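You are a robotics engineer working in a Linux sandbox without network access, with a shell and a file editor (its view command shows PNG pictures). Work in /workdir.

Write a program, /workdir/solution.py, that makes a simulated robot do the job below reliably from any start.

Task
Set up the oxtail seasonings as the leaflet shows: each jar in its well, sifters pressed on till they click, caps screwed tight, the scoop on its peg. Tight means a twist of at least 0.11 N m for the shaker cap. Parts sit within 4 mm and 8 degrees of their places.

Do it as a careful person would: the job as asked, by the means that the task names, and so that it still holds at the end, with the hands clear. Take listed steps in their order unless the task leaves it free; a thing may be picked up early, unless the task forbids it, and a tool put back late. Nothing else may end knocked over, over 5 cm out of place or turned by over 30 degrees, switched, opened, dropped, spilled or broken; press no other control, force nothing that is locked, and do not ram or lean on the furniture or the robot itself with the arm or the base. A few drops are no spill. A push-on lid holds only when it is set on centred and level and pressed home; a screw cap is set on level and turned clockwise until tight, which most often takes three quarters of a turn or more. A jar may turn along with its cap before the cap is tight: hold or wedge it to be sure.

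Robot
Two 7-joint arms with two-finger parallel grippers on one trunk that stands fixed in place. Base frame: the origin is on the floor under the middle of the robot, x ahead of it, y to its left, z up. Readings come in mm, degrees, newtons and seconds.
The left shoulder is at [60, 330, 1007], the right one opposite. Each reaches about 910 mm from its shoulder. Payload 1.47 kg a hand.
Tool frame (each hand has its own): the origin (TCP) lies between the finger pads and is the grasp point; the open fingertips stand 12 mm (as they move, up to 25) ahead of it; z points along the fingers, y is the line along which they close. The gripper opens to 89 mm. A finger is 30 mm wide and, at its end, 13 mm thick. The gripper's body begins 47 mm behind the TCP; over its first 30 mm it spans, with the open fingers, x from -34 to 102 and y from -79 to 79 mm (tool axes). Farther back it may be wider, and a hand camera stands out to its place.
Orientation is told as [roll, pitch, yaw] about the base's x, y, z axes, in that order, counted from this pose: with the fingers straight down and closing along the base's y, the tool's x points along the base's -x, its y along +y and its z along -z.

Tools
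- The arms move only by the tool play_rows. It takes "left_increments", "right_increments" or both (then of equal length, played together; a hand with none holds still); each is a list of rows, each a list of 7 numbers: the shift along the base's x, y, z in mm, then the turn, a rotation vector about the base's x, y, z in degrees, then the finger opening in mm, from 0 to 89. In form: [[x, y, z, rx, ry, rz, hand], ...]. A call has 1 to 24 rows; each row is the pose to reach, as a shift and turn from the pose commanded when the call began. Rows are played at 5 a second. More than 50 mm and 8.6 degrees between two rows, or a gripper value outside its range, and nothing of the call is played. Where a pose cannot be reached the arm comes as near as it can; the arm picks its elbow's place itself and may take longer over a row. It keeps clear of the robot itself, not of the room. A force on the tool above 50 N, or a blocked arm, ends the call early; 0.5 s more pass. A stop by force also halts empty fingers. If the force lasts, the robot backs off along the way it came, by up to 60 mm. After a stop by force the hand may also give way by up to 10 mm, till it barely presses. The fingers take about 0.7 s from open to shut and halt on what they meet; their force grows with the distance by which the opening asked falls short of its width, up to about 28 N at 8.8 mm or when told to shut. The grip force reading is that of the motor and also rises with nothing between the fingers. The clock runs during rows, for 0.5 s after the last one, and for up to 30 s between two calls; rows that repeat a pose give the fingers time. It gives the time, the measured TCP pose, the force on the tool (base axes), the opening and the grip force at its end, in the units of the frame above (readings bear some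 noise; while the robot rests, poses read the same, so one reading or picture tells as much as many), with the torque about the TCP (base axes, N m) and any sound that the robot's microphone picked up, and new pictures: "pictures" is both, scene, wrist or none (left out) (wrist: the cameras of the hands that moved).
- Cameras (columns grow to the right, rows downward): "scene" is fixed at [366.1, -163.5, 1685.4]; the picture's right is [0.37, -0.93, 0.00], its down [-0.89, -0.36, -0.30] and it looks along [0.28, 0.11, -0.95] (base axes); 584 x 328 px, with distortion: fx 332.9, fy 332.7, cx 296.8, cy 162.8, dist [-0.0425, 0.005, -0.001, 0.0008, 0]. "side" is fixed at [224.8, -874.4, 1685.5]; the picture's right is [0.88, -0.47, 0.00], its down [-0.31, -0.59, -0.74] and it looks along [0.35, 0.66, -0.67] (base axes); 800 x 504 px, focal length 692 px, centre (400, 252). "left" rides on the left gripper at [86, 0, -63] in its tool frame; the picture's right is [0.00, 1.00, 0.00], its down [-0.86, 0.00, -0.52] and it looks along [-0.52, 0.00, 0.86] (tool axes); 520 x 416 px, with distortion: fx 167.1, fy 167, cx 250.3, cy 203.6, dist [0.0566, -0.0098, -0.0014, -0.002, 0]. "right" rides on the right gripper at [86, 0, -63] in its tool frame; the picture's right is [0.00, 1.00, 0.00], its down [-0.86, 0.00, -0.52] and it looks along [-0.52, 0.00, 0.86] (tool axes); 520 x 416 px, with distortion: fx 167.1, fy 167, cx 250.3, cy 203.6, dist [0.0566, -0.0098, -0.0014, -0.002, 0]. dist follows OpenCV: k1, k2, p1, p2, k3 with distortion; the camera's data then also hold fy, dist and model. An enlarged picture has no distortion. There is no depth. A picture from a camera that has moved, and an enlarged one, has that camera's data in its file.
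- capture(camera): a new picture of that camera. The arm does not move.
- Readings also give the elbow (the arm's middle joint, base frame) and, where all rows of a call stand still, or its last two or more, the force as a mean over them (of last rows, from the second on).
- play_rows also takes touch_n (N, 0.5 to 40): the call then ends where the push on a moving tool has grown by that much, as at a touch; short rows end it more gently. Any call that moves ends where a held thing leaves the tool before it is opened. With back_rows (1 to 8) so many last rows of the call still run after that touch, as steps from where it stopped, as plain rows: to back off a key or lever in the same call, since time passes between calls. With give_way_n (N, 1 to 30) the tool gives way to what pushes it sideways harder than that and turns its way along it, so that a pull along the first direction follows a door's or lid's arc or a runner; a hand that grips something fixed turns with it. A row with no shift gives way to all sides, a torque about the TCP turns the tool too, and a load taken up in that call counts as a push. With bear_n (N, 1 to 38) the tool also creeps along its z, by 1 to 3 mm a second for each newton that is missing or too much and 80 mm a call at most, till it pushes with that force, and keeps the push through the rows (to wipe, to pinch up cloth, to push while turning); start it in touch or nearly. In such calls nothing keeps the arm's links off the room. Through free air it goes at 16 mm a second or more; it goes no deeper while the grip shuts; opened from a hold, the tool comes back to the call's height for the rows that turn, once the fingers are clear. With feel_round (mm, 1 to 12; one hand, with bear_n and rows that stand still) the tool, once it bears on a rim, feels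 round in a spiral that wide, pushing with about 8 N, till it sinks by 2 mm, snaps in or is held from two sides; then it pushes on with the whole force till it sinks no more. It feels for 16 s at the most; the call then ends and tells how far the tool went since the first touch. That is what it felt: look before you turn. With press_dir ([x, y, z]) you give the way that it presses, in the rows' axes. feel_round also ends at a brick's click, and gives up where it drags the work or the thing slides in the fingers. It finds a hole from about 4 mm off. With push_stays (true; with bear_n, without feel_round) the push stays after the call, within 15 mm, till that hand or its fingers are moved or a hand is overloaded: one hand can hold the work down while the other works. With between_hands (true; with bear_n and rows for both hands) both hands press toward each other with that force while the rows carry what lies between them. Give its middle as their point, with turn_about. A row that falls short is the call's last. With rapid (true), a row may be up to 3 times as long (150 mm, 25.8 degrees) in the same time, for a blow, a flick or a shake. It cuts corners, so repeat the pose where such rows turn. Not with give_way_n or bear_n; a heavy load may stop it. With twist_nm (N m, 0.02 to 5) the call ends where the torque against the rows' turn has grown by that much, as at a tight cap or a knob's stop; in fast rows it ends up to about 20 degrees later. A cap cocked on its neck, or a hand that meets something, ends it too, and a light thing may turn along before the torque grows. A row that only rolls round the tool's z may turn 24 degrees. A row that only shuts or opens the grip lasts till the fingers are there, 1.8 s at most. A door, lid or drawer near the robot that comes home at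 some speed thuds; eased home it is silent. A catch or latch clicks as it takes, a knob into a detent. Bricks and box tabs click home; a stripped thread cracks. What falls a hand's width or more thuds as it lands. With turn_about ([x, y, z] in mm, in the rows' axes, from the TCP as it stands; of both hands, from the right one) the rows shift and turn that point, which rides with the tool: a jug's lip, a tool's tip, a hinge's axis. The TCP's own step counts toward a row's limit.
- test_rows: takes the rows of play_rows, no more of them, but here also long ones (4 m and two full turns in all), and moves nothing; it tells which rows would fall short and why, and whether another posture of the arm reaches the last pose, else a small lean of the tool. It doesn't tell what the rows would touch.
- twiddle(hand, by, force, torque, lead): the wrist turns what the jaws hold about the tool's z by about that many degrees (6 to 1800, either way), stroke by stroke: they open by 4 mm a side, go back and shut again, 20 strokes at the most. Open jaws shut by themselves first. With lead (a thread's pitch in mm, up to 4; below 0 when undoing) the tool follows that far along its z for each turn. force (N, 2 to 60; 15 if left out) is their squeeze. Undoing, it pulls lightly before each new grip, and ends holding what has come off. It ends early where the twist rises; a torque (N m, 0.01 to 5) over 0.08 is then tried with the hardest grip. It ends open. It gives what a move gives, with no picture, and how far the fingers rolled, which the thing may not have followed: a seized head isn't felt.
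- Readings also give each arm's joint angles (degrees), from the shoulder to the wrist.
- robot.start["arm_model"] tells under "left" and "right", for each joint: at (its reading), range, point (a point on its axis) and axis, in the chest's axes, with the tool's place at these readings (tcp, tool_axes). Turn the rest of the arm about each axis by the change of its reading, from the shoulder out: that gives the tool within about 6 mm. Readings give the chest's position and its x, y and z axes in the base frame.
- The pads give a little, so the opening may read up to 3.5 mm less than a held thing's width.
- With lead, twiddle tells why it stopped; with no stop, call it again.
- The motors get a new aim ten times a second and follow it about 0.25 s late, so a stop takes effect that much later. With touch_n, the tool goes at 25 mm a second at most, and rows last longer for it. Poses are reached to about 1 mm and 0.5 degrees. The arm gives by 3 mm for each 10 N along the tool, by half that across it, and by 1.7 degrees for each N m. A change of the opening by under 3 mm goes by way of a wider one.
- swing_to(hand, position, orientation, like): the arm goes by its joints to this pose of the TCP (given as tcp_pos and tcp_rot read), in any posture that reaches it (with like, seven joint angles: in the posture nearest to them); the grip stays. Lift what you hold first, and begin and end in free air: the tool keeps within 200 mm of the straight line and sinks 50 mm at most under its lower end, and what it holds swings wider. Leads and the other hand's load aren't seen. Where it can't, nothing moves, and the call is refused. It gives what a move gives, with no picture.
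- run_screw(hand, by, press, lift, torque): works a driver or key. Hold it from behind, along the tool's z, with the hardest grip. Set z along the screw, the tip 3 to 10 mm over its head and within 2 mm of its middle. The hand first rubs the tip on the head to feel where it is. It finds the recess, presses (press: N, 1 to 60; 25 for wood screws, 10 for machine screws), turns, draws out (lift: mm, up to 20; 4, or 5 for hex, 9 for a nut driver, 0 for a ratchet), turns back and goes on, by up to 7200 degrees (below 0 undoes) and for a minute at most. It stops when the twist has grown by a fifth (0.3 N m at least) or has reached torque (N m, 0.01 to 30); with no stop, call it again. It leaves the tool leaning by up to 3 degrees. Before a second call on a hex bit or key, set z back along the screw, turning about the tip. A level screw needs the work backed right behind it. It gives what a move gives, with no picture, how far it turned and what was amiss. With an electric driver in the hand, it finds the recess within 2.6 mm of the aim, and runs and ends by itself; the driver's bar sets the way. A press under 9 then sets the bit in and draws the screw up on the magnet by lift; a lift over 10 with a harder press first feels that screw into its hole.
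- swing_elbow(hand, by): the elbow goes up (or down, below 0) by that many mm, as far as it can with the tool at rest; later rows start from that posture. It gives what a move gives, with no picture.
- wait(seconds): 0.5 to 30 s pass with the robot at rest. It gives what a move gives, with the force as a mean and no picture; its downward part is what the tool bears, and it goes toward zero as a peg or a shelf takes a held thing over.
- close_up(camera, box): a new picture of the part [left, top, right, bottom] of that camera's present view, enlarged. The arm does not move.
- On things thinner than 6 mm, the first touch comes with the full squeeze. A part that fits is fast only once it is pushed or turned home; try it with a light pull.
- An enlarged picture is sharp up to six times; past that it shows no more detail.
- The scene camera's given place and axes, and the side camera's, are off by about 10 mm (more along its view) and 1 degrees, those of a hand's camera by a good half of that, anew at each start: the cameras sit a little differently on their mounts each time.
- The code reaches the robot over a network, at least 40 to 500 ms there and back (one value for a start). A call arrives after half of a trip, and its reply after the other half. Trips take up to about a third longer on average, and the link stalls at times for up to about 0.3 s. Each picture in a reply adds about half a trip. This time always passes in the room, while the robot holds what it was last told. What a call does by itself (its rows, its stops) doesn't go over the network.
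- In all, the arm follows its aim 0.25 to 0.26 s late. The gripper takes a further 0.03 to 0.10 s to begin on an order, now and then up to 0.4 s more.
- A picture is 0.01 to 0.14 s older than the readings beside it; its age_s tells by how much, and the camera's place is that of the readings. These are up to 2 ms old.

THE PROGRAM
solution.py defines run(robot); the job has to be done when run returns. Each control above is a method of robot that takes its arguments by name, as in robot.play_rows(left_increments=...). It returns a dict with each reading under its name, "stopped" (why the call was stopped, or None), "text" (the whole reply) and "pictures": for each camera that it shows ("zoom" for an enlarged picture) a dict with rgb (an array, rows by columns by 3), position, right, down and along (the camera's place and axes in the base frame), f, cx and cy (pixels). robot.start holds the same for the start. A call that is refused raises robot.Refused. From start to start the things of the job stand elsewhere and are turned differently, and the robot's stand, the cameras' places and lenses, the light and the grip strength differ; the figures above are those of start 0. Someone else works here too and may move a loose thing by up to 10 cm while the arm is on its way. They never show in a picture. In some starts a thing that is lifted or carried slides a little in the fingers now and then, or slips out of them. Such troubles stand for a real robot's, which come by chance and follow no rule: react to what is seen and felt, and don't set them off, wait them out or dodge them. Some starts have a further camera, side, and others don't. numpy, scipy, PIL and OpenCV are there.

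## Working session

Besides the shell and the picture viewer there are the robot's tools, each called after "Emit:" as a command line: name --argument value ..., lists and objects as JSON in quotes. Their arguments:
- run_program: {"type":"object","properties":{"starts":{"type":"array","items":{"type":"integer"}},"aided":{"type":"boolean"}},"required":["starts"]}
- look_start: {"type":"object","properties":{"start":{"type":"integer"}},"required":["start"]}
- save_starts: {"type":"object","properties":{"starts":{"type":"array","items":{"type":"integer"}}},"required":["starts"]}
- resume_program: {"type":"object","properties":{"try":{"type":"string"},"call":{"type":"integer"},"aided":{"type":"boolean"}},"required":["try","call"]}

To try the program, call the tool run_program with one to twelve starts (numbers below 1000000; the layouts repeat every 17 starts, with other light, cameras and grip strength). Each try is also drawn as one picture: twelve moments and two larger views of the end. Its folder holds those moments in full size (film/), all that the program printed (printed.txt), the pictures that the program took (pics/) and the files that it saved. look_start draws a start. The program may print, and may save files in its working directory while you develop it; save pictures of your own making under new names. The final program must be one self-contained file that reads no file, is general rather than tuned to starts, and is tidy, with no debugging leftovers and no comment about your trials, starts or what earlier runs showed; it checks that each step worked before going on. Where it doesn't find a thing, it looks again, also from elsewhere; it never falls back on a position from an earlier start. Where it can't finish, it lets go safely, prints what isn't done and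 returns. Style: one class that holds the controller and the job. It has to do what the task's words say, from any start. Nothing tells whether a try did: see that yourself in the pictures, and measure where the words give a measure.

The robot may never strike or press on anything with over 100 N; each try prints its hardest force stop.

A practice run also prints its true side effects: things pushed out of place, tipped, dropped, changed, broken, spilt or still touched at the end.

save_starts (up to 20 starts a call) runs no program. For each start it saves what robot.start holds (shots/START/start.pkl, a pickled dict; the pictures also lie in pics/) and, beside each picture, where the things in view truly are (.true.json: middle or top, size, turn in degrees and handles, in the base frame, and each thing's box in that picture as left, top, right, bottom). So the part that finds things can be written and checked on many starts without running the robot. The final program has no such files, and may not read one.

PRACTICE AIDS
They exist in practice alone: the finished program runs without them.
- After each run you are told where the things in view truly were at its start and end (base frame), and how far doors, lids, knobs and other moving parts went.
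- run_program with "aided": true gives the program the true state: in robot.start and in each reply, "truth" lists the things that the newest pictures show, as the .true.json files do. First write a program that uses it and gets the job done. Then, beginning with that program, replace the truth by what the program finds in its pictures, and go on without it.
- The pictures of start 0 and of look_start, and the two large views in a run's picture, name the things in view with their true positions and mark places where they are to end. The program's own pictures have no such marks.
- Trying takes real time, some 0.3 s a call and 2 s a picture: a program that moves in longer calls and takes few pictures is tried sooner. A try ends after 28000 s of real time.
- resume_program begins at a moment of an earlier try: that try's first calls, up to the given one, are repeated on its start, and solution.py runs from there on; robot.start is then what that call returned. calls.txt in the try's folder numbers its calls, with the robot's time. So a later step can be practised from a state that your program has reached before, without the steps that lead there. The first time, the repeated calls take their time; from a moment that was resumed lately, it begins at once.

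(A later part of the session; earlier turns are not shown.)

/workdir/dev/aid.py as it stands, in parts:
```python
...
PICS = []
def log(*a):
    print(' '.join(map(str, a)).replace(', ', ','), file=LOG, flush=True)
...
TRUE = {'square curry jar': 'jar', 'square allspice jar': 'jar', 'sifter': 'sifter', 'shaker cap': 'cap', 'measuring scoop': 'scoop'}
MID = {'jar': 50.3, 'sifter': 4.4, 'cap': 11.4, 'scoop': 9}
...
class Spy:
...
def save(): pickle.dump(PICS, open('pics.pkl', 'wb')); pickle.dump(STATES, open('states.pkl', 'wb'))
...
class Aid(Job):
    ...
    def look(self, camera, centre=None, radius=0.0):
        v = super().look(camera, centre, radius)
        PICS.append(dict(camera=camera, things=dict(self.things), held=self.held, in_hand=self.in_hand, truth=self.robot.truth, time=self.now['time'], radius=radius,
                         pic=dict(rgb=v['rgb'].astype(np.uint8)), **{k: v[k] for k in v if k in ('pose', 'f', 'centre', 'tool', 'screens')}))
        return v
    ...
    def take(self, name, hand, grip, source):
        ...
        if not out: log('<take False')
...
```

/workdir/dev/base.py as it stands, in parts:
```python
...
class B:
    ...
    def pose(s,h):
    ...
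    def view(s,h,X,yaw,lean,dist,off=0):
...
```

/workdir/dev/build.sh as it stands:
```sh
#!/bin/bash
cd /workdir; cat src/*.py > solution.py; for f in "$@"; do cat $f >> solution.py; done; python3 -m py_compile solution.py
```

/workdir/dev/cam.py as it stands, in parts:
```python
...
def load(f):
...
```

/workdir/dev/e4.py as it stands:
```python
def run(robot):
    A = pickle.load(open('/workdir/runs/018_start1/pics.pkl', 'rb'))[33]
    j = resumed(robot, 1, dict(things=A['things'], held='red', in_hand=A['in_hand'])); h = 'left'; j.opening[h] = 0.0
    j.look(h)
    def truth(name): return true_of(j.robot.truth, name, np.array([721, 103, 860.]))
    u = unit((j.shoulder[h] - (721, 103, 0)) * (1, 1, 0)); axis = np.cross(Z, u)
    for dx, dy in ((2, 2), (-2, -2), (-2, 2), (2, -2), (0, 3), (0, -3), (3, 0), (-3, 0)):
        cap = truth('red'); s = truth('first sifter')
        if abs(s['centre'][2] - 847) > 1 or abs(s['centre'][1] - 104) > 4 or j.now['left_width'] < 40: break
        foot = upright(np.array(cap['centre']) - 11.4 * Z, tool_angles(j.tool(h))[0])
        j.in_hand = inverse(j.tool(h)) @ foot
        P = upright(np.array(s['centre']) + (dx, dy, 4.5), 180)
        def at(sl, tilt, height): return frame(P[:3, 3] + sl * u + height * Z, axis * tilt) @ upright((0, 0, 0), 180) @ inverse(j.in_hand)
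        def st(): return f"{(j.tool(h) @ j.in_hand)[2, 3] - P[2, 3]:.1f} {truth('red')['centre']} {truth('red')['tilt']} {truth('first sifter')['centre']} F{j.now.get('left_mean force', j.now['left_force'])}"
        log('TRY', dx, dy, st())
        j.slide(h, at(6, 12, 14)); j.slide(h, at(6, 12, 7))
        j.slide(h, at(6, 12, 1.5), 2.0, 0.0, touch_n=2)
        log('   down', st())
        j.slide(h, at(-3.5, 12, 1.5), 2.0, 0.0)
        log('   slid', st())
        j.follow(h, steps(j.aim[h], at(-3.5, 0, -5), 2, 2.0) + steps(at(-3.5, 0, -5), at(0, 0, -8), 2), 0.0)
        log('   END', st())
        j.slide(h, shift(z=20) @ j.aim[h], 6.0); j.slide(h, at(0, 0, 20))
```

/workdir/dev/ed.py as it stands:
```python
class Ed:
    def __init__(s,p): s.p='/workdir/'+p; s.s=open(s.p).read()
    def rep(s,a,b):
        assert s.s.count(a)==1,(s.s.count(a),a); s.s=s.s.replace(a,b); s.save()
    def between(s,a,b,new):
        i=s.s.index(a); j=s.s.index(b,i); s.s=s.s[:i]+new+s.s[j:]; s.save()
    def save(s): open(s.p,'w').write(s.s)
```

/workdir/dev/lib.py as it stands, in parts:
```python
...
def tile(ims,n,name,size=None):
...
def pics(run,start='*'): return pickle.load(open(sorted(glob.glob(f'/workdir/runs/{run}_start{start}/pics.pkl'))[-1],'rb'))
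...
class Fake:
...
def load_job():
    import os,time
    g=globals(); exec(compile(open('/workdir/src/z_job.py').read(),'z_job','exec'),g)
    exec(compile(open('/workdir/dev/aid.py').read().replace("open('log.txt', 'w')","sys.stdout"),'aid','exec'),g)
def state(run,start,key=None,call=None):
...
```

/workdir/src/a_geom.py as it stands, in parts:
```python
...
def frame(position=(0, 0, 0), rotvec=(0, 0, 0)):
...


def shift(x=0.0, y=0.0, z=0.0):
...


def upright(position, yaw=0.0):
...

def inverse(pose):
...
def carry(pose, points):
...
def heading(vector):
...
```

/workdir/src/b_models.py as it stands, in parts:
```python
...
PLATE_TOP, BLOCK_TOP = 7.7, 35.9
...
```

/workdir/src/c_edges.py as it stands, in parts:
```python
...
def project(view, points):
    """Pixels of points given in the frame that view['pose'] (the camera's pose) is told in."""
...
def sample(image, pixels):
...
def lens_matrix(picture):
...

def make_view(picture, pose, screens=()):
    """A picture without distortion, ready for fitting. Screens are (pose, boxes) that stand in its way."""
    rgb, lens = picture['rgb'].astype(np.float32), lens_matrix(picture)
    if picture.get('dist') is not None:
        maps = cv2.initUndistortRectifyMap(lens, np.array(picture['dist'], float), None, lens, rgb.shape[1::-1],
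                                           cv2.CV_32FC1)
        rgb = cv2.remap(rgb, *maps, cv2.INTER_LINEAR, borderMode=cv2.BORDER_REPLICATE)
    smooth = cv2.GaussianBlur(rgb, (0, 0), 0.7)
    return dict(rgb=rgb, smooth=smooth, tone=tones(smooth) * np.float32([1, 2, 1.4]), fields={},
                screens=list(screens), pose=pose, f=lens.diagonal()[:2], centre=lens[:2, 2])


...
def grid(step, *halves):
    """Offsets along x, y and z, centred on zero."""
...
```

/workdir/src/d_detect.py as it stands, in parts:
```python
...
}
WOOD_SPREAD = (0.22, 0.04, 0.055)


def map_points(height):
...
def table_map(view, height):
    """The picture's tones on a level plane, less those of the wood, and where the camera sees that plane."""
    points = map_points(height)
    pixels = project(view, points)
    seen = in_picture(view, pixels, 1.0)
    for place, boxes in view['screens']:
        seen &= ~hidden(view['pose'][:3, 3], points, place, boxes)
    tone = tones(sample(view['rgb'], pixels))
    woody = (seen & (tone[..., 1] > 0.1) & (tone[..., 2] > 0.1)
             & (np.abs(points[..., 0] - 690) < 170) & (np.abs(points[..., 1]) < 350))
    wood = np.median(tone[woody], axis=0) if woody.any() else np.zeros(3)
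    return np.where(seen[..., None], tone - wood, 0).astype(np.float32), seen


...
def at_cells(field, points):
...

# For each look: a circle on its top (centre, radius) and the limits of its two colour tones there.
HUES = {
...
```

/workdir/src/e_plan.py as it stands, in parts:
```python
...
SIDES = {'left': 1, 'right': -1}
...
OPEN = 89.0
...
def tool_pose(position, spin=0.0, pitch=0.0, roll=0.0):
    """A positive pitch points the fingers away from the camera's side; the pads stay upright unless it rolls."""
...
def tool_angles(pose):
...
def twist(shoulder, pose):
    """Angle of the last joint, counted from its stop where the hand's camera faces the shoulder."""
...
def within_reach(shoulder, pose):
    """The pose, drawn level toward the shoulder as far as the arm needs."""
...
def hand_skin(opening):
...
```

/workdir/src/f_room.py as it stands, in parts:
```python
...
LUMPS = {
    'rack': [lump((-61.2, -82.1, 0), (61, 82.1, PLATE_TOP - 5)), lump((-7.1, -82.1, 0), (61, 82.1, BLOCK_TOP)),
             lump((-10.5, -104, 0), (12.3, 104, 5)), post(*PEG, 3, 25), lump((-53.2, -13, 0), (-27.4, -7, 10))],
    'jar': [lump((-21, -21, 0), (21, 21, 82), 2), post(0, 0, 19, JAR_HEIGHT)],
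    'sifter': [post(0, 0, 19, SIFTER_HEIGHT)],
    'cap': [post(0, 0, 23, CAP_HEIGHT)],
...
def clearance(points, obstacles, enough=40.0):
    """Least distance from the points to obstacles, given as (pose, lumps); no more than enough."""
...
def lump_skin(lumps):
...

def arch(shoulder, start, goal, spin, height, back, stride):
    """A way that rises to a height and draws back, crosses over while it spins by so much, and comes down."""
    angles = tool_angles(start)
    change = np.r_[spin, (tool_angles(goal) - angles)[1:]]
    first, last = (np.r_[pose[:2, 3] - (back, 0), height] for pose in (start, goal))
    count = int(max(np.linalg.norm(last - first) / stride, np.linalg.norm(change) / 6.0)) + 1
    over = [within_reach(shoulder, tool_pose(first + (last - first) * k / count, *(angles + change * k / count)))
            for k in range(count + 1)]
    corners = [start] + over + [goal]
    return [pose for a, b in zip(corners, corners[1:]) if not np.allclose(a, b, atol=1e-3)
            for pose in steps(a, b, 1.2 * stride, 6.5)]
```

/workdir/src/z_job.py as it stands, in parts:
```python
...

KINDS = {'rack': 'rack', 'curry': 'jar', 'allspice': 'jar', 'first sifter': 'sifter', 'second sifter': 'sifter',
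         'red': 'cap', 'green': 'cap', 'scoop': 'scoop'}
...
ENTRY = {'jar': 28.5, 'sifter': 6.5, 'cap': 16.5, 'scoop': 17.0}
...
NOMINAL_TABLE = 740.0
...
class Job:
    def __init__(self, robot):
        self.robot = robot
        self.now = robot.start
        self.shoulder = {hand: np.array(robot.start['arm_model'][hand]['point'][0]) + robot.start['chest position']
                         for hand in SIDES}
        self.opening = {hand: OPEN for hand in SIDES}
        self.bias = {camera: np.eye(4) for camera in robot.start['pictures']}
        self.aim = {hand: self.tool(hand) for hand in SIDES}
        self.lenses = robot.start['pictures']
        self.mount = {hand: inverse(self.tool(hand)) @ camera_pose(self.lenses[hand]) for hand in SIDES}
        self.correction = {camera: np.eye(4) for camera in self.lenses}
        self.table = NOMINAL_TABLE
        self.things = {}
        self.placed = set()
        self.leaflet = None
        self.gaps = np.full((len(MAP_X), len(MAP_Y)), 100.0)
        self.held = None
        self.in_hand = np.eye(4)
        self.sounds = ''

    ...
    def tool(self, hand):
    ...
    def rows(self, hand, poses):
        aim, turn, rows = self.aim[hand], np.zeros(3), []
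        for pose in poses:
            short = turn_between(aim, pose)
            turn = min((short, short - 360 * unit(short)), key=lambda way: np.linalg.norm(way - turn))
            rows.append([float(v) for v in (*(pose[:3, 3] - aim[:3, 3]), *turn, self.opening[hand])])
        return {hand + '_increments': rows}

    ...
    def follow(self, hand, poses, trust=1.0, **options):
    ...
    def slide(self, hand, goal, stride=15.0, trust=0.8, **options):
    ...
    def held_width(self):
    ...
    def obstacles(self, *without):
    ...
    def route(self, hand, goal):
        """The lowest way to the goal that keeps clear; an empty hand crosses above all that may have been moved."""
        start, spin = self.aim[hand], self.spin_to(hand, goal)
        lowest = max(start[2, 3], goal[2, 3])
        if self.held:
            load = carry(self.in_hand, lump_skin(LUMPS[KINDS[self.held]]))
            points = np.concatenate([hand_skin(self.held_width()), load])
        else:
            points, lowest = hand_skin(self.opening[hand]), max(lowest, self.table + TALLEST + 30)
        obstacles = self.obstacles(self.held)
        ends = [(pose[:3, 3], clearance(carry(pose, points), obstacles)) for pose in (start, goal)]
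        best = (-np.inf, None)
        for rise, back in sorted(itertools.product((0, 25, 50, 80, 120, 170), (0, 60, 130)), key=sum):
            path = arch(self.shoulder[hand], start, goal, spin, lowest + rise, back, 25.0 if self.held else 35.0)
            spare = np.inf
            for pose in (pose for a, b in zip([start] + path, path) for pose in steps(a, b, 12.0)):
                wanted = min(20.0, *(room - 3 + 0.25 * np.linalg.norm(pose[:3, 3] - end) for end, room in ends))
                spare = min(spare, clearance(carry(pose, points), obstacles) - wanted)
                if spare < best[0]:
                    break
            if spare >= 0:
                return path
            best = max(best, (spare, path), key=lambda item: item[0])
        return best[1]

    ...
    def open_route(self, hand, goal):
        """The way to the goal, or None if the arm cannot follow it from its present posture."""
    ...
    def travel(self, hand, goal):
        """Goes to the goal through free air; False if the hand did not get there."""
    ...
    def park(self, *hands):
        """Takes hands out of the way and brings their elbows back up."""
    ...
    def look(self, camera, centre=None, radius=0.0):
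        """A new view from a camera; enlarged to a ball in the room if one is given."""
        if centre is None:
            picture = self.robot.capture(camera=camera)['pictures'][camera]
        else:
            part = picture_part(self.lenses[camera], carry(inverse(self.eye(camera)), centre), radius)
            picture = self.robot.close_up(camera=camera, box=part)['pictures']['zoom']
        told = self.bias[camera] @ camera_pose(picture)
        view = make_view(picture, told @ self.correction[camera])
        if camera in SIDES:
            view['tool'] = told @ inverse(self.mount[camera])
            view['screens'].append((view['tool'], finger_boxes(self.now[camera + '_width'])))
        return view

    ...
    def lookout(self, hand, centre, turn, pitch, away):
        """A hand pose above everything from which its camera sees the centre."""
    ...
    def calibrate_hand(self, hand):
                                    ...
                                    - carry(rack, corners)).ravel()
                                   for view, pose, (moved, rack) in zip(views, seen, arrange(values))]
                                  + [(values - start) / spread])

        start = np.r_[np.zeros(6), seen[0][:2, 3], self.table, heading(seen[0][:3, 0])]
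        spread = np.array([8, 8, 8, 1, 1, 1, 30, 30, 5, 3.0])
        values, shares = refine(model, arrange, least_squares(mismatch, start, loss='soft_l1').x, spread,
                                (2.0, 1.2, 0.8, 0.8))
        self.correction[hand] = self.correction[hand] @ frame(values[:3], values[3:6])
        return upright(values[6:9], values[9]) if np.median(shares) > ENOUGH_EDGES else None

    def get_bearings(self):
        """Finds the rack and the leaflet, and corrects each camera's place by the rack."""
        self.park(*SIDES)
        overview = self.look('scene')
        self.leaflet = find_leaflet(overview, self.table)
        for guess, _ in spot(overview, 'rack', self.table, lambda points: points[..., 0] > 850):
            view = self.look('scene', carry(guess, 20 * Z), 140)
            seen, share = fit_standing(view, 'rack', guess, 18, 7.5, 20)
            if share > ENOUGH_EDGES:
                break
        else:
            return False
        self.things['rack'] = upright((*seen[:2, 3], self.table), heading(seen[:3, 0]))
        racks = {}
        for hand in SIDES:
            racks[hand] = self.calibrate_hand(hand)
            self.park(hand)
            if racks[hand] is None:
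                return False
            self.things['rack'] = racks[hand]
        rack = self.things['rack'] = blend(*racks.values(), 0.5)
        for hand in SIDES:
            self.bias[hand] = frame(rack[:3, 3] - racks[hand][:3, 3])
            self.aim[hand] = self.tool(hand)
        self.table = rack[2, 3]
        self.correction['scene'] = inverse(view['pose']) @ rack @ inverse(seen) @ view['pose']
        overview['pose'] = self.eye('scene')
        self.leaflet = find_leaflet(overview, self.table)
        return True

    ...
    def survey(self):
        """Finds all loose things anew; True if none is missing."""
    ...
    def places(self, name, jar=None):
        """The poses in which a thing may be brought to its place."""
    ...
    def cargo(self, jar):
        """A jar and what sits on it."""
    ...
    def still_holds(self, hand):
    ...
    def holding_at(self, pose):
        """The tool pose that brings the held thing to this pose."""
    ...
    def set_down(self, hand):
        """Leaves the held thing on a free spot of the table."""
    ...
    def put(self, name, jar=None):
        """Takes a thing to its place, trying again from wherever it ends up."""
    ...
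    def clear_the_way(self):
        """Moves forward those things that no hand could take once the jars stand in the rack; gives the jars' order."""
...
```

View /workdir/tmp/a.png

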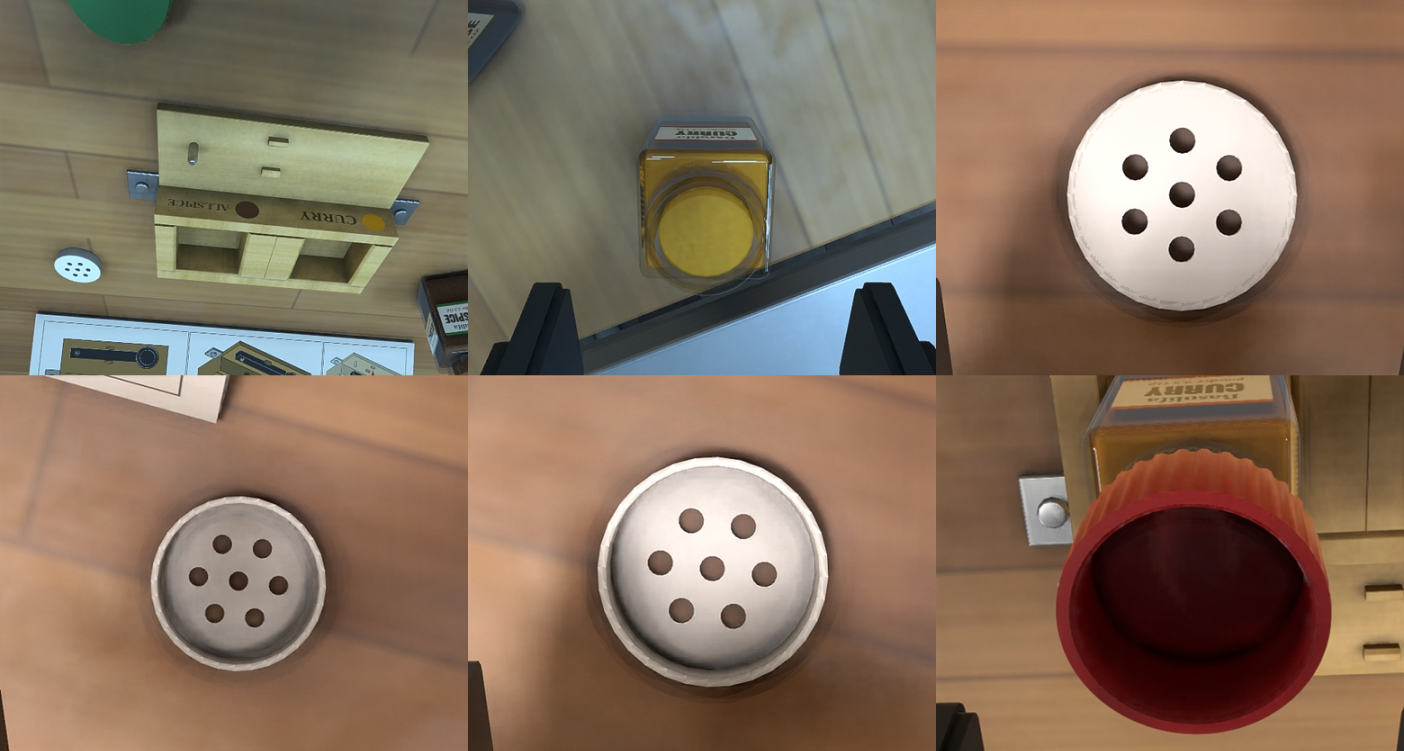

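```bash
cd /workdir
python3 - <<'E'
exec(open('dev/ed.py').read())
d=Ed('src/d_detect.py')
d.between("    woody = (seen &","    return np.where(seen",'''    middle = seen & (np.abs(points[..., 0] - 690) < 170) & (np.abs(points[..., 1]) < 350)
    wood = np.median(tone[middle], axis=0) if middle.any() else np.zeros(3)
''')
d.rep("# For each look: a circle on its top",'''def colour_gains(views, rack):
    """Factors for red, green and blue that give the rack's plate its own colour in these views."""
    points = carry(rack, grid(6.0, 16, 70, 0) + (-34, 0, PLATE_TOP))
    seen = np.median(np.concatenate([sample(view['smooth'], project(view, points)) for view in views]), axis=0)
    return np.float32(PLATE_COLOUR) * seen[1] / seen


# For each look: a circle on its top''')
d.rep("WOOD_SPREAD = (0.22, 0.04, 0.055)\n","WOOD_SPREAD = (0.22, 0.04, 0.055)\nPLATE_COLOUR = (1.23, 1.0, 0.69)\n")
c=Ed('src/c_edges.py')
c.rep('''def make_view(picture, pose, screens=()):
    """A picture without distortion, ready for fitting. Screens are (pose, boxes) that stand in its way."""
    rgb, lens = picture['rgb'].astype(np.float32), lens_matrix(picture)''','''def make_view(picture, pose, screens=(), gains=1.0):
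    """A picture without distortion, ready for fitting. Screens are (pose, boxes) that stand in its way."""
    rgb, lens = picture['rgb'].astype(np.float32) * gains, lens_matrix(picture)''')
e=Ed('src/z_job.py')
e.rep("        self.table = NOMINAL_TABLE\n","        self.gains = {camera: np.ones(3, np.float32) for camera in self.lenses}\n        self.table = NOMINAL_TABLE\n")
e.rep("make_view(picture, told @ self.correction[camera])","make_view(picture, told @ self.correction[camera], gains=self.gains[camera])")
e.rep("        self.correction[hand] = self.correction[hand] @ frame(values[:3], values[3:6])\n","        self.correction[hand] = self.correction[hand] @ frame(values[:3], values[3:6])\n        self.gains[hand] *= colour_gains(views, seen[0])\n")
e.rep("        self.things['rack'] = upright((*seen[:2, 3], self.table), heading(seen[:3, 0]))\n","        self.gains['scene'] *= colour_gains([view], seen)\n        self.things['rack'] = upright((*seen[:2, 3], self.table), heading(seen[:3, 0]))\n")
# low carry
r=Ed('src/f_room.py')
r.between("def arch(shoulder","    corners = [start]",'''def arch(shoulder, start, goal, spin, height, back, stride, sag=None):
    """A way that rises to a height and draws back, crosses over while it spins by so much, and comes down.

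    sag(pose) tells how much lower than a pose it should cross there.
    """
    angles = tool_angles(start)
    change = np.r_[spin, (tool_angles(goal) - angles)[1:]]
    first, last = (np.r_[pose[:2, 3] - (back, 0), height] for pose in (start, goal))
    count = int(max(np.linalg.norm(last - first) / stride, np.linalg.norm(change) / 6.0)) + 1
    over = [within_reach(shoulder, tool_pose(first + (last - first) * k / count, *(angles + change * k / count)))
            for k in range(count + 1)]
    if sag:
        most = np.array([min(sag(over[0]), height - start[2, 3])] + [sag(pose) for pose in over[1:-1]]
                        + [min(sag(over[-1]), height - goal[2, 3])])
        over = [shift(z=-(most + 45 * np.abs(np.arange(count + 1) - k)).min()) @ pose for k, pose in enumerate(over)]
''')
e.between("        best = (-np.inf, None)\n        for rise, back","            spare = np.inf\n",'''
        def sag(pose):
            body, drop = carry(pose, points), 0
            if at_cells(self.gaps, body[body[:, 2] < body[:, 2].min() + 40]).min() > 10:
                while body[:, 2].min() - drop > self.table + 32 and clearance(body - (drop + 10) * Z, obstacles) > 25:
                    drop += 10
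            return drop

        best = (-np.inf, None)
        for rise, back in sorted(itertools.product((0, 25, 50, 80, 120, 170), (0, 60, 130)), key=sum):
            path = arch(self.shoulder[hand], start, goal, spin, lowest + rise, back,
                        *((25.0, sag) if self.held else (35.0,)))
''')
a=Ed('dev/aid.py')
a.rep("pic=dict(rgb=v['rgb'].astype(np.uint8))","pic=dict(rgb=v['rgb'].clip(0, 255).astype(np.uint8))")
E
cat > dev/ev_route.py <<'E'
exec(open('/workdir/dev/lib.py').read()); load_job(); import time
for st in (100,104,106,108):
    S=pickle.load(open(f'/workdir/runs/027_start{st}/states.pkl','rb')); last=None
    for k,(s,a) in S.items():
        if k[0]=='hover' and s['held']!=last:
            last=s['held']; j=Job(Fake(0)); j.__dict__.update(s); hand,place,height=a
            j.now=dict(j.now); j.now[hand+'_joint angles']=[0]*6+[twist(j.shoulder[hand],j.aim[hand])-180]
            goal=within_reach(j.shoulder[hand], j.holding_at(shift(z=height + 22) @ place)); t=time.time()
            path=j.route(hand,goal); pts=np.concatenate([hand_skin(j.held_width()),carry(j.in_hand,lump_skin(LUMPS[KINDS[j.held]]))])
            print(st,last[:6],f'{time.time()-t:.1f}s','clr',int(min(clearance(carry(p,pts),j.obstacles(j.held)) for p in path)),' '.join(str(int((p@j.in_hand)[2,3]-740)) for p in path))
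E
python3 dev/ev_route.py
```

```text
100 curry 0.2s clr 25 21 21 31 31 41 41 41 41 61 61 61 61 61 61 61 61 61 61 61
100 allspi 1.3s clr 25 24 24 21 21 21 21 21 21 31 31 31 31 31 31 31 51 61 61 61 61 61 61 61
100 first  0.2s clr 20 47 69 91 114 124 134 134 134 134 134 134
100 second 0.3s clr 26 24 24 24 24 24 24 44 64 79 94 114 134 134 134 134 134
100 red 0.4s clr 26 27 27 27 27 27 27 27 27 47 67 77 97 117 127 137 137 137 137 137 137 137 137 137 147
100 green 0.4s clr 24 27 27 27 27 27 27 27 27 37 52 67 87 107 127 137 137 137 147
100 scoop 2.6s clr 16 30 30 30 30 45 60 70 80 90 110 130 140 140 140 140 140 140 140 140 140 140 120 100 80 50
104 curry 0.1s clr 26 38 51 41 51 61 61 61 61 61
104 allspi 1.3s clr 21 21 21 21 39 56 79 101 116 131 141 141 141 141 141 141 126 111 89 66 61
104 first  0.4s clr 25 24 24 24 24 24 24 24 24 24 44 54 54 74 94 114 134 134 134 134 134 134 134 134
104 second 0.2s clr 23 24 24 24 24 44 64 74 84 94 104 119 134 134 134
106 curry 0.1s clr 26 31 31 41 51 61 61 61 61 61
106 allspi 0.8s clr 26 23 23 21 21 21 21 21 31 31 31 41 51 61 61 61 61
106 first  0.2s clr 24 24 24 34 57 79 102 124 134 134 134 134 134 134 134
106 second 0.1s clr 25 54 64 84 104 124 134 134 134 134 134
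106 red 0.3s clr 25 37 27 27 47 67 67 87 107 127 137 137 137 137 137 137 147
106 green 0.3s clr 23 27 27 27 27 27 47 67 67 87 107 122 137 137 137 147
106 scoop 3.5s clr 21 30 30 30 30 30 30 30 30 30 45 60 70 70 70 70 70 75 97 120 140 140 140 140 140 140 140 140 140 140 140 117 95 70 50
108 first  0.6s clr 24 27 27 42 57 67 67 67 67 67 67 57 47 37 27 27 27 27
108 curry 0.6s clr 20 21 44 66 89 111 111 111 89 66 61 61 61
108 allspi 1.3s clr 22 21 21 31 49 66 89 111 131 141 141 141 141 141 141 141 131 109 86 61
108 first  0.1s clr 21 24 24 24 37 49 72 94 114 134 134 134
108 second 0.2s clr 26 24 24 24 24 24 24 44 64 64 79 94 114 134 134 134 134 134
108 red 0.2s clr 23 27 27 37 47 57 57 57 47 57 75 92 115 137 137 137 137 137 137 147
108 green 0.2s clr 26 27 27 27 27 27 27 27 37 60 82 105 127 137 137 137 147
108 scoop 0.1s clr 20 25 25 35 45 55 65 75 50
```

```bash
cd /workdir && python3 - <<'E'
import pickle
A=pickle.load(open('runs/026_start9/pics.pkl','rb'))
for t in A[-1]['truth'][:3]: print(t)
E
cat > dev/drop.py <<'E'


import random
class Drop(Aid):
    def where(self, name, others):
        T = [t for t in self.robot.truth if TRUE.get(t['name']) == KINDS[name]
             and all(np.linalg.norm(np.array(t['centre']) - carry(p, MID[KINDS[k]] * Z)) > 8 for k, p in others.items() if KINDS[k] == KINDS[name])]
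        return T[0] if T else None
    def drop(self, name, jar):
        _, plan = self.plan(name, self.places(name, jar), *self.cargo(jar))
        if plan is None: return False
        hand, grip, source, place = plan
        if not self.take(name, hand, grip, source): return True
        kind = KINDS[name]
        goal = within_reach(self.shoulder[hand], self.holding_at(shift(z=ENTRY[kind] + 26) @ place))
        path = self.open_route(hand, goal)
        if path is None: return False
        high = [k for k, p in enumerate(path) if (p @ self.in_hand)[2, 3] > self.table + 50]
        k = random.choice(high); first = max(0, k - 4)
        if first and not self.follow(hand, path[:first]): return self.still_holds(hand) and False
        part = (path + path[-1:] * 4)[first:k + 3]
        rows = self.rows(hand, part)
        for i, row in enumerate(rows[hand + '_increments']):
            if first + i >= k - 1: row[6] = self.held_width() + 14
        at = (path[k] @ self.in_hand)[:3, 3]
        self.opening[hand] = self.held_width() + 14
        self.now = self.robot.play_rows(**rows); self.aim[hand] = self.tool(hand); self.held = None
        self.slide(hand, shift(z=40) @ self.aim[hand], trust=1.0)
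        self.park(*SIDES); self.look('scene'); t = self.where(name, self.things)
        rack = self.things['rack']
        log('DROP', name, 'from', np.round(carry(inverse(rack), at)).tolist(), 'to', t and (np.round(carry(inverse(rack), t['centre'])).tolist(), t['yaw'], t['tilt']))
        if t is None: return False
        c = np.array(t['centre'], float)
        if t['tilt'] < 3 and abs(c[2] - self.table - MID[kind]) < 2:
            self.things[name] = upright((*c[:2], self.table), t['yaw']); return True
        PICS[-1].update(fallen=name, true=t)
        if c[2] > 730:
            self.look('scene', c, 90); PICS[-1].update(fallen=name, true=t)
            hand = 'left' if c[1] > 0 else 'right'; self.opening[hand] = OPEN
            self.things[name] = upright((*c[:2], c[2] - MID[kind]), t['yaw'])
            for turn, pitch in ((70, 0), (160, -10), (250, 0)):
                self.travel(hand, self.lookout(hand, c, turn, pitch, 150))
                self.look(hand, c, 95 if kind in ('jar', 'scoop') else 60); PICS[-1].update(fallen=name, true=t)
        return False
    def work(self):
        self.get_bearings(); self.survey()
        for jar in self.clear_the_way(): self.put(jar)
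        for name, jar in (('first sifter', 'curry'), ('second sifter', 'allspice'), ('red', 'curry'), ('green', 'allspice'), ('scoop', None)):
            for _ in range(3):
                if name not in self.things or not self.drop(name, jar): break
                if self.held: self.set_down('left' if self.now['left_width'] < 50 and self.opening['left'] == 0 else 'right')
def run(robot):
    try: Drop(Spy(robot)).run()
    finally: save()
E
dev/build.sh dev/aid.py dev/drop.py
```

```text
{'name': 'square curry jar', 'centre': [721.0, 4.0, 798.0], 'size': [46.0, 46.0, 101.0], 'yaw': 89.0, 'tilt': 0, 'foot_top_z': [748.0, 849.0]}
{'name': 'square allspice jar', 'centre': [721.0, -84.0, 798.0], 'size': [46.0, 46.0, 101.0], 'yaw': 89.0, 'tilt': 0, 'foot_top_z': [748.0, 849.0]}
{'name': 'measuring scoop', 'centre': [654.0, -40.0, 757.0], 'size': [138.0, 36.0, 18.0], 'yaw': -90.0, 'tilt': 0, 'foot_top_z': [748.0, 766.0]}
```

Emit:
run_program --starts '[0,1,2,4,5,7]' --aided true

```text
start 0: the program ran to its end; ended at 454 s after 215 calls; force stops 0; side effects: none; picture: runs/028_start0/film.png
truly, at the start (base frame, mm): square curry jar middle [563.0, -100.0, 790.0], turned 85.0 degrees; square allspice jar middle [813.0, 41.0, 790.0], turned 12.0 degrees; measuring scoop middle [736.0, 124.0, 749.0], turned 165.0 degrees; sifter middle [831.0, -115.0, 744.0], turned -103.0 degrees; shaker cap middle [689.0, -263.0, 751.0], turned -156.0 degrees; sifter middle [654.0, -339.0, 744.0], turned 106.0 degrees; shaker cap middle [571.0, -186.0, 751.0], turned 116.0 degrees
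truly, at the end (base frame, mm): square curry jar middle [720.0, 4.0, 798.0], turned -180.0 degrees; square allspice jar middle [720.0, -83.0, 798.0], turned 0.0 degrees; measuring scoop middle [736.0, 124.0, 749.0], turned 165.0 degrees; sifter middle [821.0, -56.0, 744.0], turned -83.0 degrees; shaker cap middle [716.0, -42.0, 799.0], turned 171.0 degrees; sifter middle [643.0, -305.0, 744.0], turned 147.0 degrees; shaker cap middle [614.0, -114.0, 756.0], turned 150.0 degrees; large curried oxtail piece middle [587.0, -524.0, 761.0], turned 131.0 degrees; small curried oxtail piece middle [583.0, -598.0, 761.0], turned -70.0 degrees; pepper sauce pot middle [595.0, 590.0, 756.0], turned -90.0 degrees; large curried oxtail piece middle [587.0, -675.0, 761.0], turned 64.0 degrees; butcher tray middle [620.0, -600.0, 747.0], turned -90.0 degrees
All steps are done.

start 1: the program ran to its end; ended at 674 s after 325 calls; force stops 0; side effects: none; picture: runs/028_start1/film.png
truly, at the start (base frame, mm): square curry jar middle [575.0, 53.0, 790.0], turned 82.0 degrees; square allspice jar middle [606.0, 275.0, 790.0], turned 136.0 degrees; measuring scoop middle [802.0, -16.0, 749.0], turned -65.0 degrees; sifter middle [565.0, 166.0, 744.0], turned -21.0 degrees; shaker cap middle [612.0, -79.0, 751.0], turned -174.0 degrees; sifter middle [553.0, -155.0, 744.0], turned -39.0 degrees; shaker cap middle [699.0, 227.0, 751.0], turned -120.0 degrees; large curried oxtail piece middle [586.0, -424.0, 761.0], turned 131.0 degrees; large curried oxtail piece middle [654.0, -425.0, 761.0], turned -70.0 degrees
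truly, at the end (base frame, mm): square curry jar middle [722.0, 104.0, 798.0], turned -180.0 degrees; square allspice jar middle [721.0, 16.0, 798.0], turned -180.0 degrees; measuring scoop middle [593.0, -20.0, 749.0], turned -88.0 degrees; sifter middle [665.0, 79.0, 752.0], turned -26.0 degrees; shaker cap middle [626.0, 107.0, 758.0], turned -155.0 degrees; sifter middle [693.0, 62.0, 780.0], turned -134.0 degrees; shaker cap middle [693.0, 62.0, 803.0], turned -159.0 degrees; small curried oxtail piece middle [583.0, -498.0, 761.0], turned -70.0 degrees; large curried oxtail piece middle [586.0, -424.0, 761.0], turned 131.0 degrees; large curried oxtail piece middle [587.0, -575.0, 761.0], turned 64.0 degrees; butcher tray middle [620.0, -500.0, 747.0], turned -90.0 degrees; pepper sauce pot middle [595.0, 690.0, 756.0], turned -90.0 degrees
All steps are done.

start 2: the program ran to its end; ended at 459 s after 233 calls; force stops 0; side effects: sh allspice cap on the floor; picture: runs/028_start2/film.png
truly, at the start (base frame, mm): square curry jar middle [638.0, 242.0, 790.0], turned -121.0 degrees; square allspice jar middle [728.0, 268.0, 790.0], turned -13.0 degrees; measuring scoop middle [570.0, 51.0, 749.0], turned -86.0 degrees; sifter middle [859.0, -173.0, 744.0], turned -180.0 degrees; shaker cap middle [697.0, -313.0, 751.0], turned 64.0 degrees; sifter middle [605.0, -255.0, 744.0], turned -84.0 degrees; shaker cap middle [571.0, -115.0, 751.0], turned 92.0 degrees; pepper sauce pot middle [595.0, 690.0, 756.0], turned -90.0 degrees; large curried oxtail piece middle [586.0, -424.0, 761.0], turned 131.0 degrees
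truly, at the end (base frame, mm): square curry jar middle [721.0, 105.0, 798.0], turned -90.0 degrees; square allspice jar middle [721.0, 17.0, 798.0], turned 90.0 degrees; measuring scoop middle [607.0, 46.0, 749.0], turned -86.0 degrees; sifter middle [802.0, -223.0, 744.0], turned 179.0 degrees; shaker cap middle [704.0, 60.0, 803.0], turned -170.0 degrees; sifter middle [704.0, 60.0, 780.0], turned -12.0 degrees; shaker cap middle [-414.0, -631.0, 23.0], turned -7.0 degrees; small curried oxtail piece middle [583.0, -498.0, 761.0], turned -70.0 degrees; large curried oxtail piece middle [587.0, -575.0, 761.0], turned 64.0 degrees; large curried oxtail piece middle [586.0, -424.0, 761.0], turned 131.0 degrees; butcher tray middle [620.0, -500.0, 747.0], turned -90.0 degrees; large curried oxtail piece middle [654.0, -500.0, 761.0], turned -3.0 degrees
All steps are done.

start 4: the program ran to its end; ended at 615 s after 284 calls; force stops 0; side effects: none; picture: runs/028_start4/film.png
truly, at the start (base frame, mm): square curry jar middle [575.0, 50.0, 790.0], turned -106.0 degrees; square allspice jar middle [613.0, 331.0, 790.0], turned -137.0 degrees; measuring scoop middle [716.0, 354.0, 749.0], turned 79.0 degrees; sifter middle [622.0, -30.0, 744.0], turned 30.0 degrees; shaker cap middle [718.0, -124.0, 751.0], turned 89.0 degrees; sifter middle [717.0, -39.0, 744.0], turned 171.0 degrees; shaker cap middle [653.0, -139.0, 751.0], turned 179.0 degrees; large curried oxtail piece middle [586.0, -374.0, 761.0], turned 131.0 degrees; large curried oxtail piece middle [654.0, -375.0, 761.0], turned -70.0 degrees; small curried oxtail piece middle [583.0, -448.0, 761.0], turned -70.0 degrees
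truly, at the end (base frame, mm): square curry jar middle [721.0, 155.0, 798.0], turned -89.0 degrees; square allspice jar middle [721.0, 67.0, 798.0], turned 180.0 degrees; measuring scoop middle [610.0, 150.0, 749.0], turned -96.0 degrees; sifter middle [710.0, 55.0, 845.0], turned 106.0 degrees; shaker cap middle [775.0, 470.0, 760.0], turned 93.0 degrees; sifter middle [720.0, -17.0, 744.0], turned 165.0 degrees; shaker cap middle [694.0, -18.0, 757.0], turned 175.0 degrees; large curried oxtail piece middle [587.0, -525.0, 761.0], turned 64.0 degrees; small curried oxtail piece middle [583.0, -448.0, 761.0], turned -70.0 degrees; large curried oxtail piece middle [586.0, -374.0, 761.0], turned 131.0 degrees; butcher tray middle [620.0, -450.0, 747.0], turned -90.0 degrees; small curried oxtail piece middle [654.0, -526.0, 761.0], turned -3.0 degrees
All steps are done.

start 5: the program ran to its end; ended at 491 s after 248 calls; force stops 0; side effects: sh allspice cap on the floor; picture: runs/028_start5/film.png
truly, at the start (base frame, mm): square curry jar middle [578.0, 267.0, 790.0], turned 60.0 degrees; square allspice jar middle [826.0, 186.0, 790.0], turned 25.0 degrees; measuring scoop middle [710.0, -76.0, 749.0], turned 93.0 degrees; sifter middle [752.0, 237.0, 744.0], turned 104.0 degrees; shaker cap middle [560.0, 141.0, 751.0], turned -161.0 degrees; sifter middle [831.0, -59.0, 744.0], turned -4.0 degrees; shaker cap middle [607.0, -147.0, 751.0], turned 150.0 degrees; large curried oxtail piece middle [586.0, -374.0, 761.0], turned 131.0 degrees; large curried oxtail piece middle [654.0, -375.0, 761.0], turned -70.0 degrees; small curried oxtail piece middle [583.0, -448.0, 761.0], turned -70.0 degrees
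truly, at the end (base frame, mm): square curry jar middle [721.0, 154.0, 798.0], turned 1.0 degrees; square allspice jar middle [722.0, 67.0, 798.0], turned -90.0 degrees; measuring scoop middle [710.0, -76.0, 749.0], turned 93.0 degrees; sifter middle [725.0, 219.0, 744.0], turned -95.0 degrees; shaker cap middle [644.0, 152.0, 759.0], turned 151.0 degrees; sifter middle [780.0, 26.0, 744.0], turned 5.0 degrees; shaker cap middle [-212.0, 1699.0, 23.0], turned 178.0 degrees; large curried oxtail piece middle [587.0, -525.0, 761.0], turned 64.0 degrees; small curried oxtail piece middle [583.0, -448.0, 761.0], turned -70.0 degrees; large curried oxtail piece middle [586.0, -374.0, 761.0], turned 131.0 degrees; butcher tray middle [620.0, -450.0, 747.0], turned -90.0 degrees; small curried oxtail piece middle [654.0, -526.0, 761.0], turned -3.0 degrees
All steps are done.

start 7: the program ran to its end; ended at 455 s after 240 calls; force stops 0; side effects: sh curry cap on the floor; picture: runs/028_start7/film.png
truly, at the start (base frame, mm): square curry jar middle [563.0, 152.0, 790.0], turned -49.0 degrees; square allspice jar middle [738.0, 171.0, 790.0], turned -103.0 degrees; measuring scoop middle [825.0, -59.0, 749.0], turned -76.0 degrees; sifter middle [584.0, 5.0, 744.0], turned 84.0 degrees; shaker cap middle [627.0, -218.0, 751.0], turned 83.0 degrees; sifter middle [680.0, -396.0, 744.0], turned -34.0 degrees; shaker cap middle [733.0, -213.0, 751.0], turned 173.0 degrees; small curried oxtail piece middle [583.0, -598.0, 761.0], turned -70.0 degrees; large curried oxtail piece middle [587.0, -675.0, 761.0], turned 64.0 degrees; large curried oxtail piece middle [587.0, -524.0, 761.0], turned 131.0 degrees; butcher tray middle [620.0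, -600.0, 747.0], turned -90.0 degrees; large curried oxtail piece middle [654.0, -600.0, 761.0], turned -3.0 degrees; small curried oxtail piece middle [654.0, -676.0, 761.0], turned -3.0 degrees; large curried oxtail piece middle [654.0, -525.0, 761.0], turned -70.0 degrees
truly, at the end (base frame, mm): square curry jar middle [721.0, 3.0, 798.0], turned 0.0 degrees; square allspice jar middle [721.0, -84.0, 798.0], turned -91.0 degrees; measuring scoop middle [600.0, -302.0, 749.0], turned -29.0 degrees; sifter middle [666.0, -51.0, 752.0], turned 2.0 degrees; shaker cap middle [-281.0, -301.0, 11.0], turned 142.0 degrees; sifter middle [717.0, -41.0, 780.0], turned -145.0 degrees; shaker cap middle [727.0, -170.0, 751.0], turned -156.0 degrees; large curried oxtail piece middle [587.0, -524.0, 761.0], turned 131.0 degrees; small curried oxtail piece middle [583.0, -598.0, 761.0], turned -70.0 degrees; pepper sauce pot middle [595.0, 590.0, 756.0], turned -90.0 degrees; butcher tray middle [620.0, -600.0, 747.0], turned -90.0 degrees; large curried oxtail piece middle [654.0, -525.0, 761.0], turned -70.0 degrees
All steps are done.
```

```bash
cd /workdir; grep -h "DROP\|left the tool" runs/028*/log.txt | sed 's/\.0\b//g; s/DROP //; s/first \|second //' | cut -c1-100 | sort | column -c 200
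```

```text
bash: column: command not found
```

```bash
cd /workdir && grep -h "DROP" runs/028*/log.txt | sed 's/\.0\b//g; s/DROP //; s/first \|second //; s/from //' | cut -c1-100 | sort | paste - - 
```

```text
green [-1,-80,138] to ([-20,-165,12],99,0)	green [-48,-111,58] to ([-65,-126,11],130,0)
green [-48,-95,88] to ([-80,-74,16],150,11)	green [16,-66,138] to ([-73,-170,12],81,0)
green [20,-49,138] to ([-1107,-694,-717],-7,90)	green [27,-44,138] to ([-2,2,63],-159,78)
green [3,-124,123] to ([-0,-129,18],175,14)	green [35,-121,85] to ([-975,-264,-729],142,0)
green [8,-95,138] to ([-905,1589,-716],178,90)	red [-10,-46,138] to ([-975,-264,-729],142,0)
red [-40,44,118] to ([-51,41,20],151,0)	red [-42,49,105] to ([-69,47,18],-155,17)
red [-64,36,83] to ([-87,46,12],-165,0)	red [26,44,138] to ([22,-2,59],171,90)
red [27,-107,138] to ([80,359,21],93,89)	red [27,44,138] to ([10,-1,63],-170,101)
red [4,4,138] to ([-126,55,11],-125,0)	scoop [-103,-47,51] to ([-107,-73,9],-89,0)
scoop [-28,33,131] to ([-99,56,10],-104,0)	scoop [-55,14,51] to ([-84,39,10],-96,0)
scoop [-61,-2,51] to ([-87,-15,9],-86,0)	scoop [-87,-58,51] to ([-102,-80,9],-88,0)
scoop [-90,-55,50] to ([-104,-77,9],-89,0)	sifter [-22,-223,55] to ([-52,-265,4],147,180)
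sifter [-23,-0,125] to ([-31,20,12],-26,0)	sifter [-23,-12,135] to ([-28,-11,12],2,0)
sifter [-59,12,55] to ([-83,25,4],91,0)	sifter [-67,47,55] to ([-90,58,4],27,0)
sifter [17,-94,135] to ([24,-123,5],169,0)	sifter [20,33,135] to ([3,1,40],-143,180)
sifter [21,27,135] to ([11,-1,40],-18,180)	sifter [24,-116,83] to ([27,-127,5],168,0)
sifter [24,-137,68] to ([13,-165,5],174,0)	sifter [24,21,135] to ([23,-1,40],-145,180)
sifter [27,-43,135] to ([16,-56,106],106,47)	sifter [35,65,135] to ([31,108,5],-95,180)
sifter [58,10,135] to ([127,-17,4],-83,180)	sifter [66,-89,120] to ([85,-85,5],5,0)
```

```bash
cd /workdir && cat > dev/fallen.py <<'E'
exec(open('/workdir/dev/lib.py').read())
KIND={'curry':'jar','allspice':'jar','red':'cap','green':'cap','scoop':'scoop','first sifter':'sifter','second sifter':'sifter','rack':'rack'}
def cases(runs=('028',)):
    out=[]
    for run in runs:
      for f in sorted(glob.glob(f'/workdir/runs/{run}_*/pics.pkl')):
        A=[a for a in pickle.load(open(f,'rb')) if 'fallen' in a]
        for name in dict.fromkeys(a['fallen'] for a in A):
            c=[a for a in A if a['fallen']==name]
            if len(c)==5: out.append(c)
    return out
E
python3 - <<'E'
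exec(open('/workdir/dev/fallen.py').read())
C=cases(); print(len(C)); pickle.dump(C,open('/workdir/tmp/cases.pkl','wb'))
tile([cv2.resize(c[3]['pic']['rgb'][:,:,::-1],(260,208),interpolation=cv2.INTER_AREA) for c in C],6,'a')
E
```

```text
17
```

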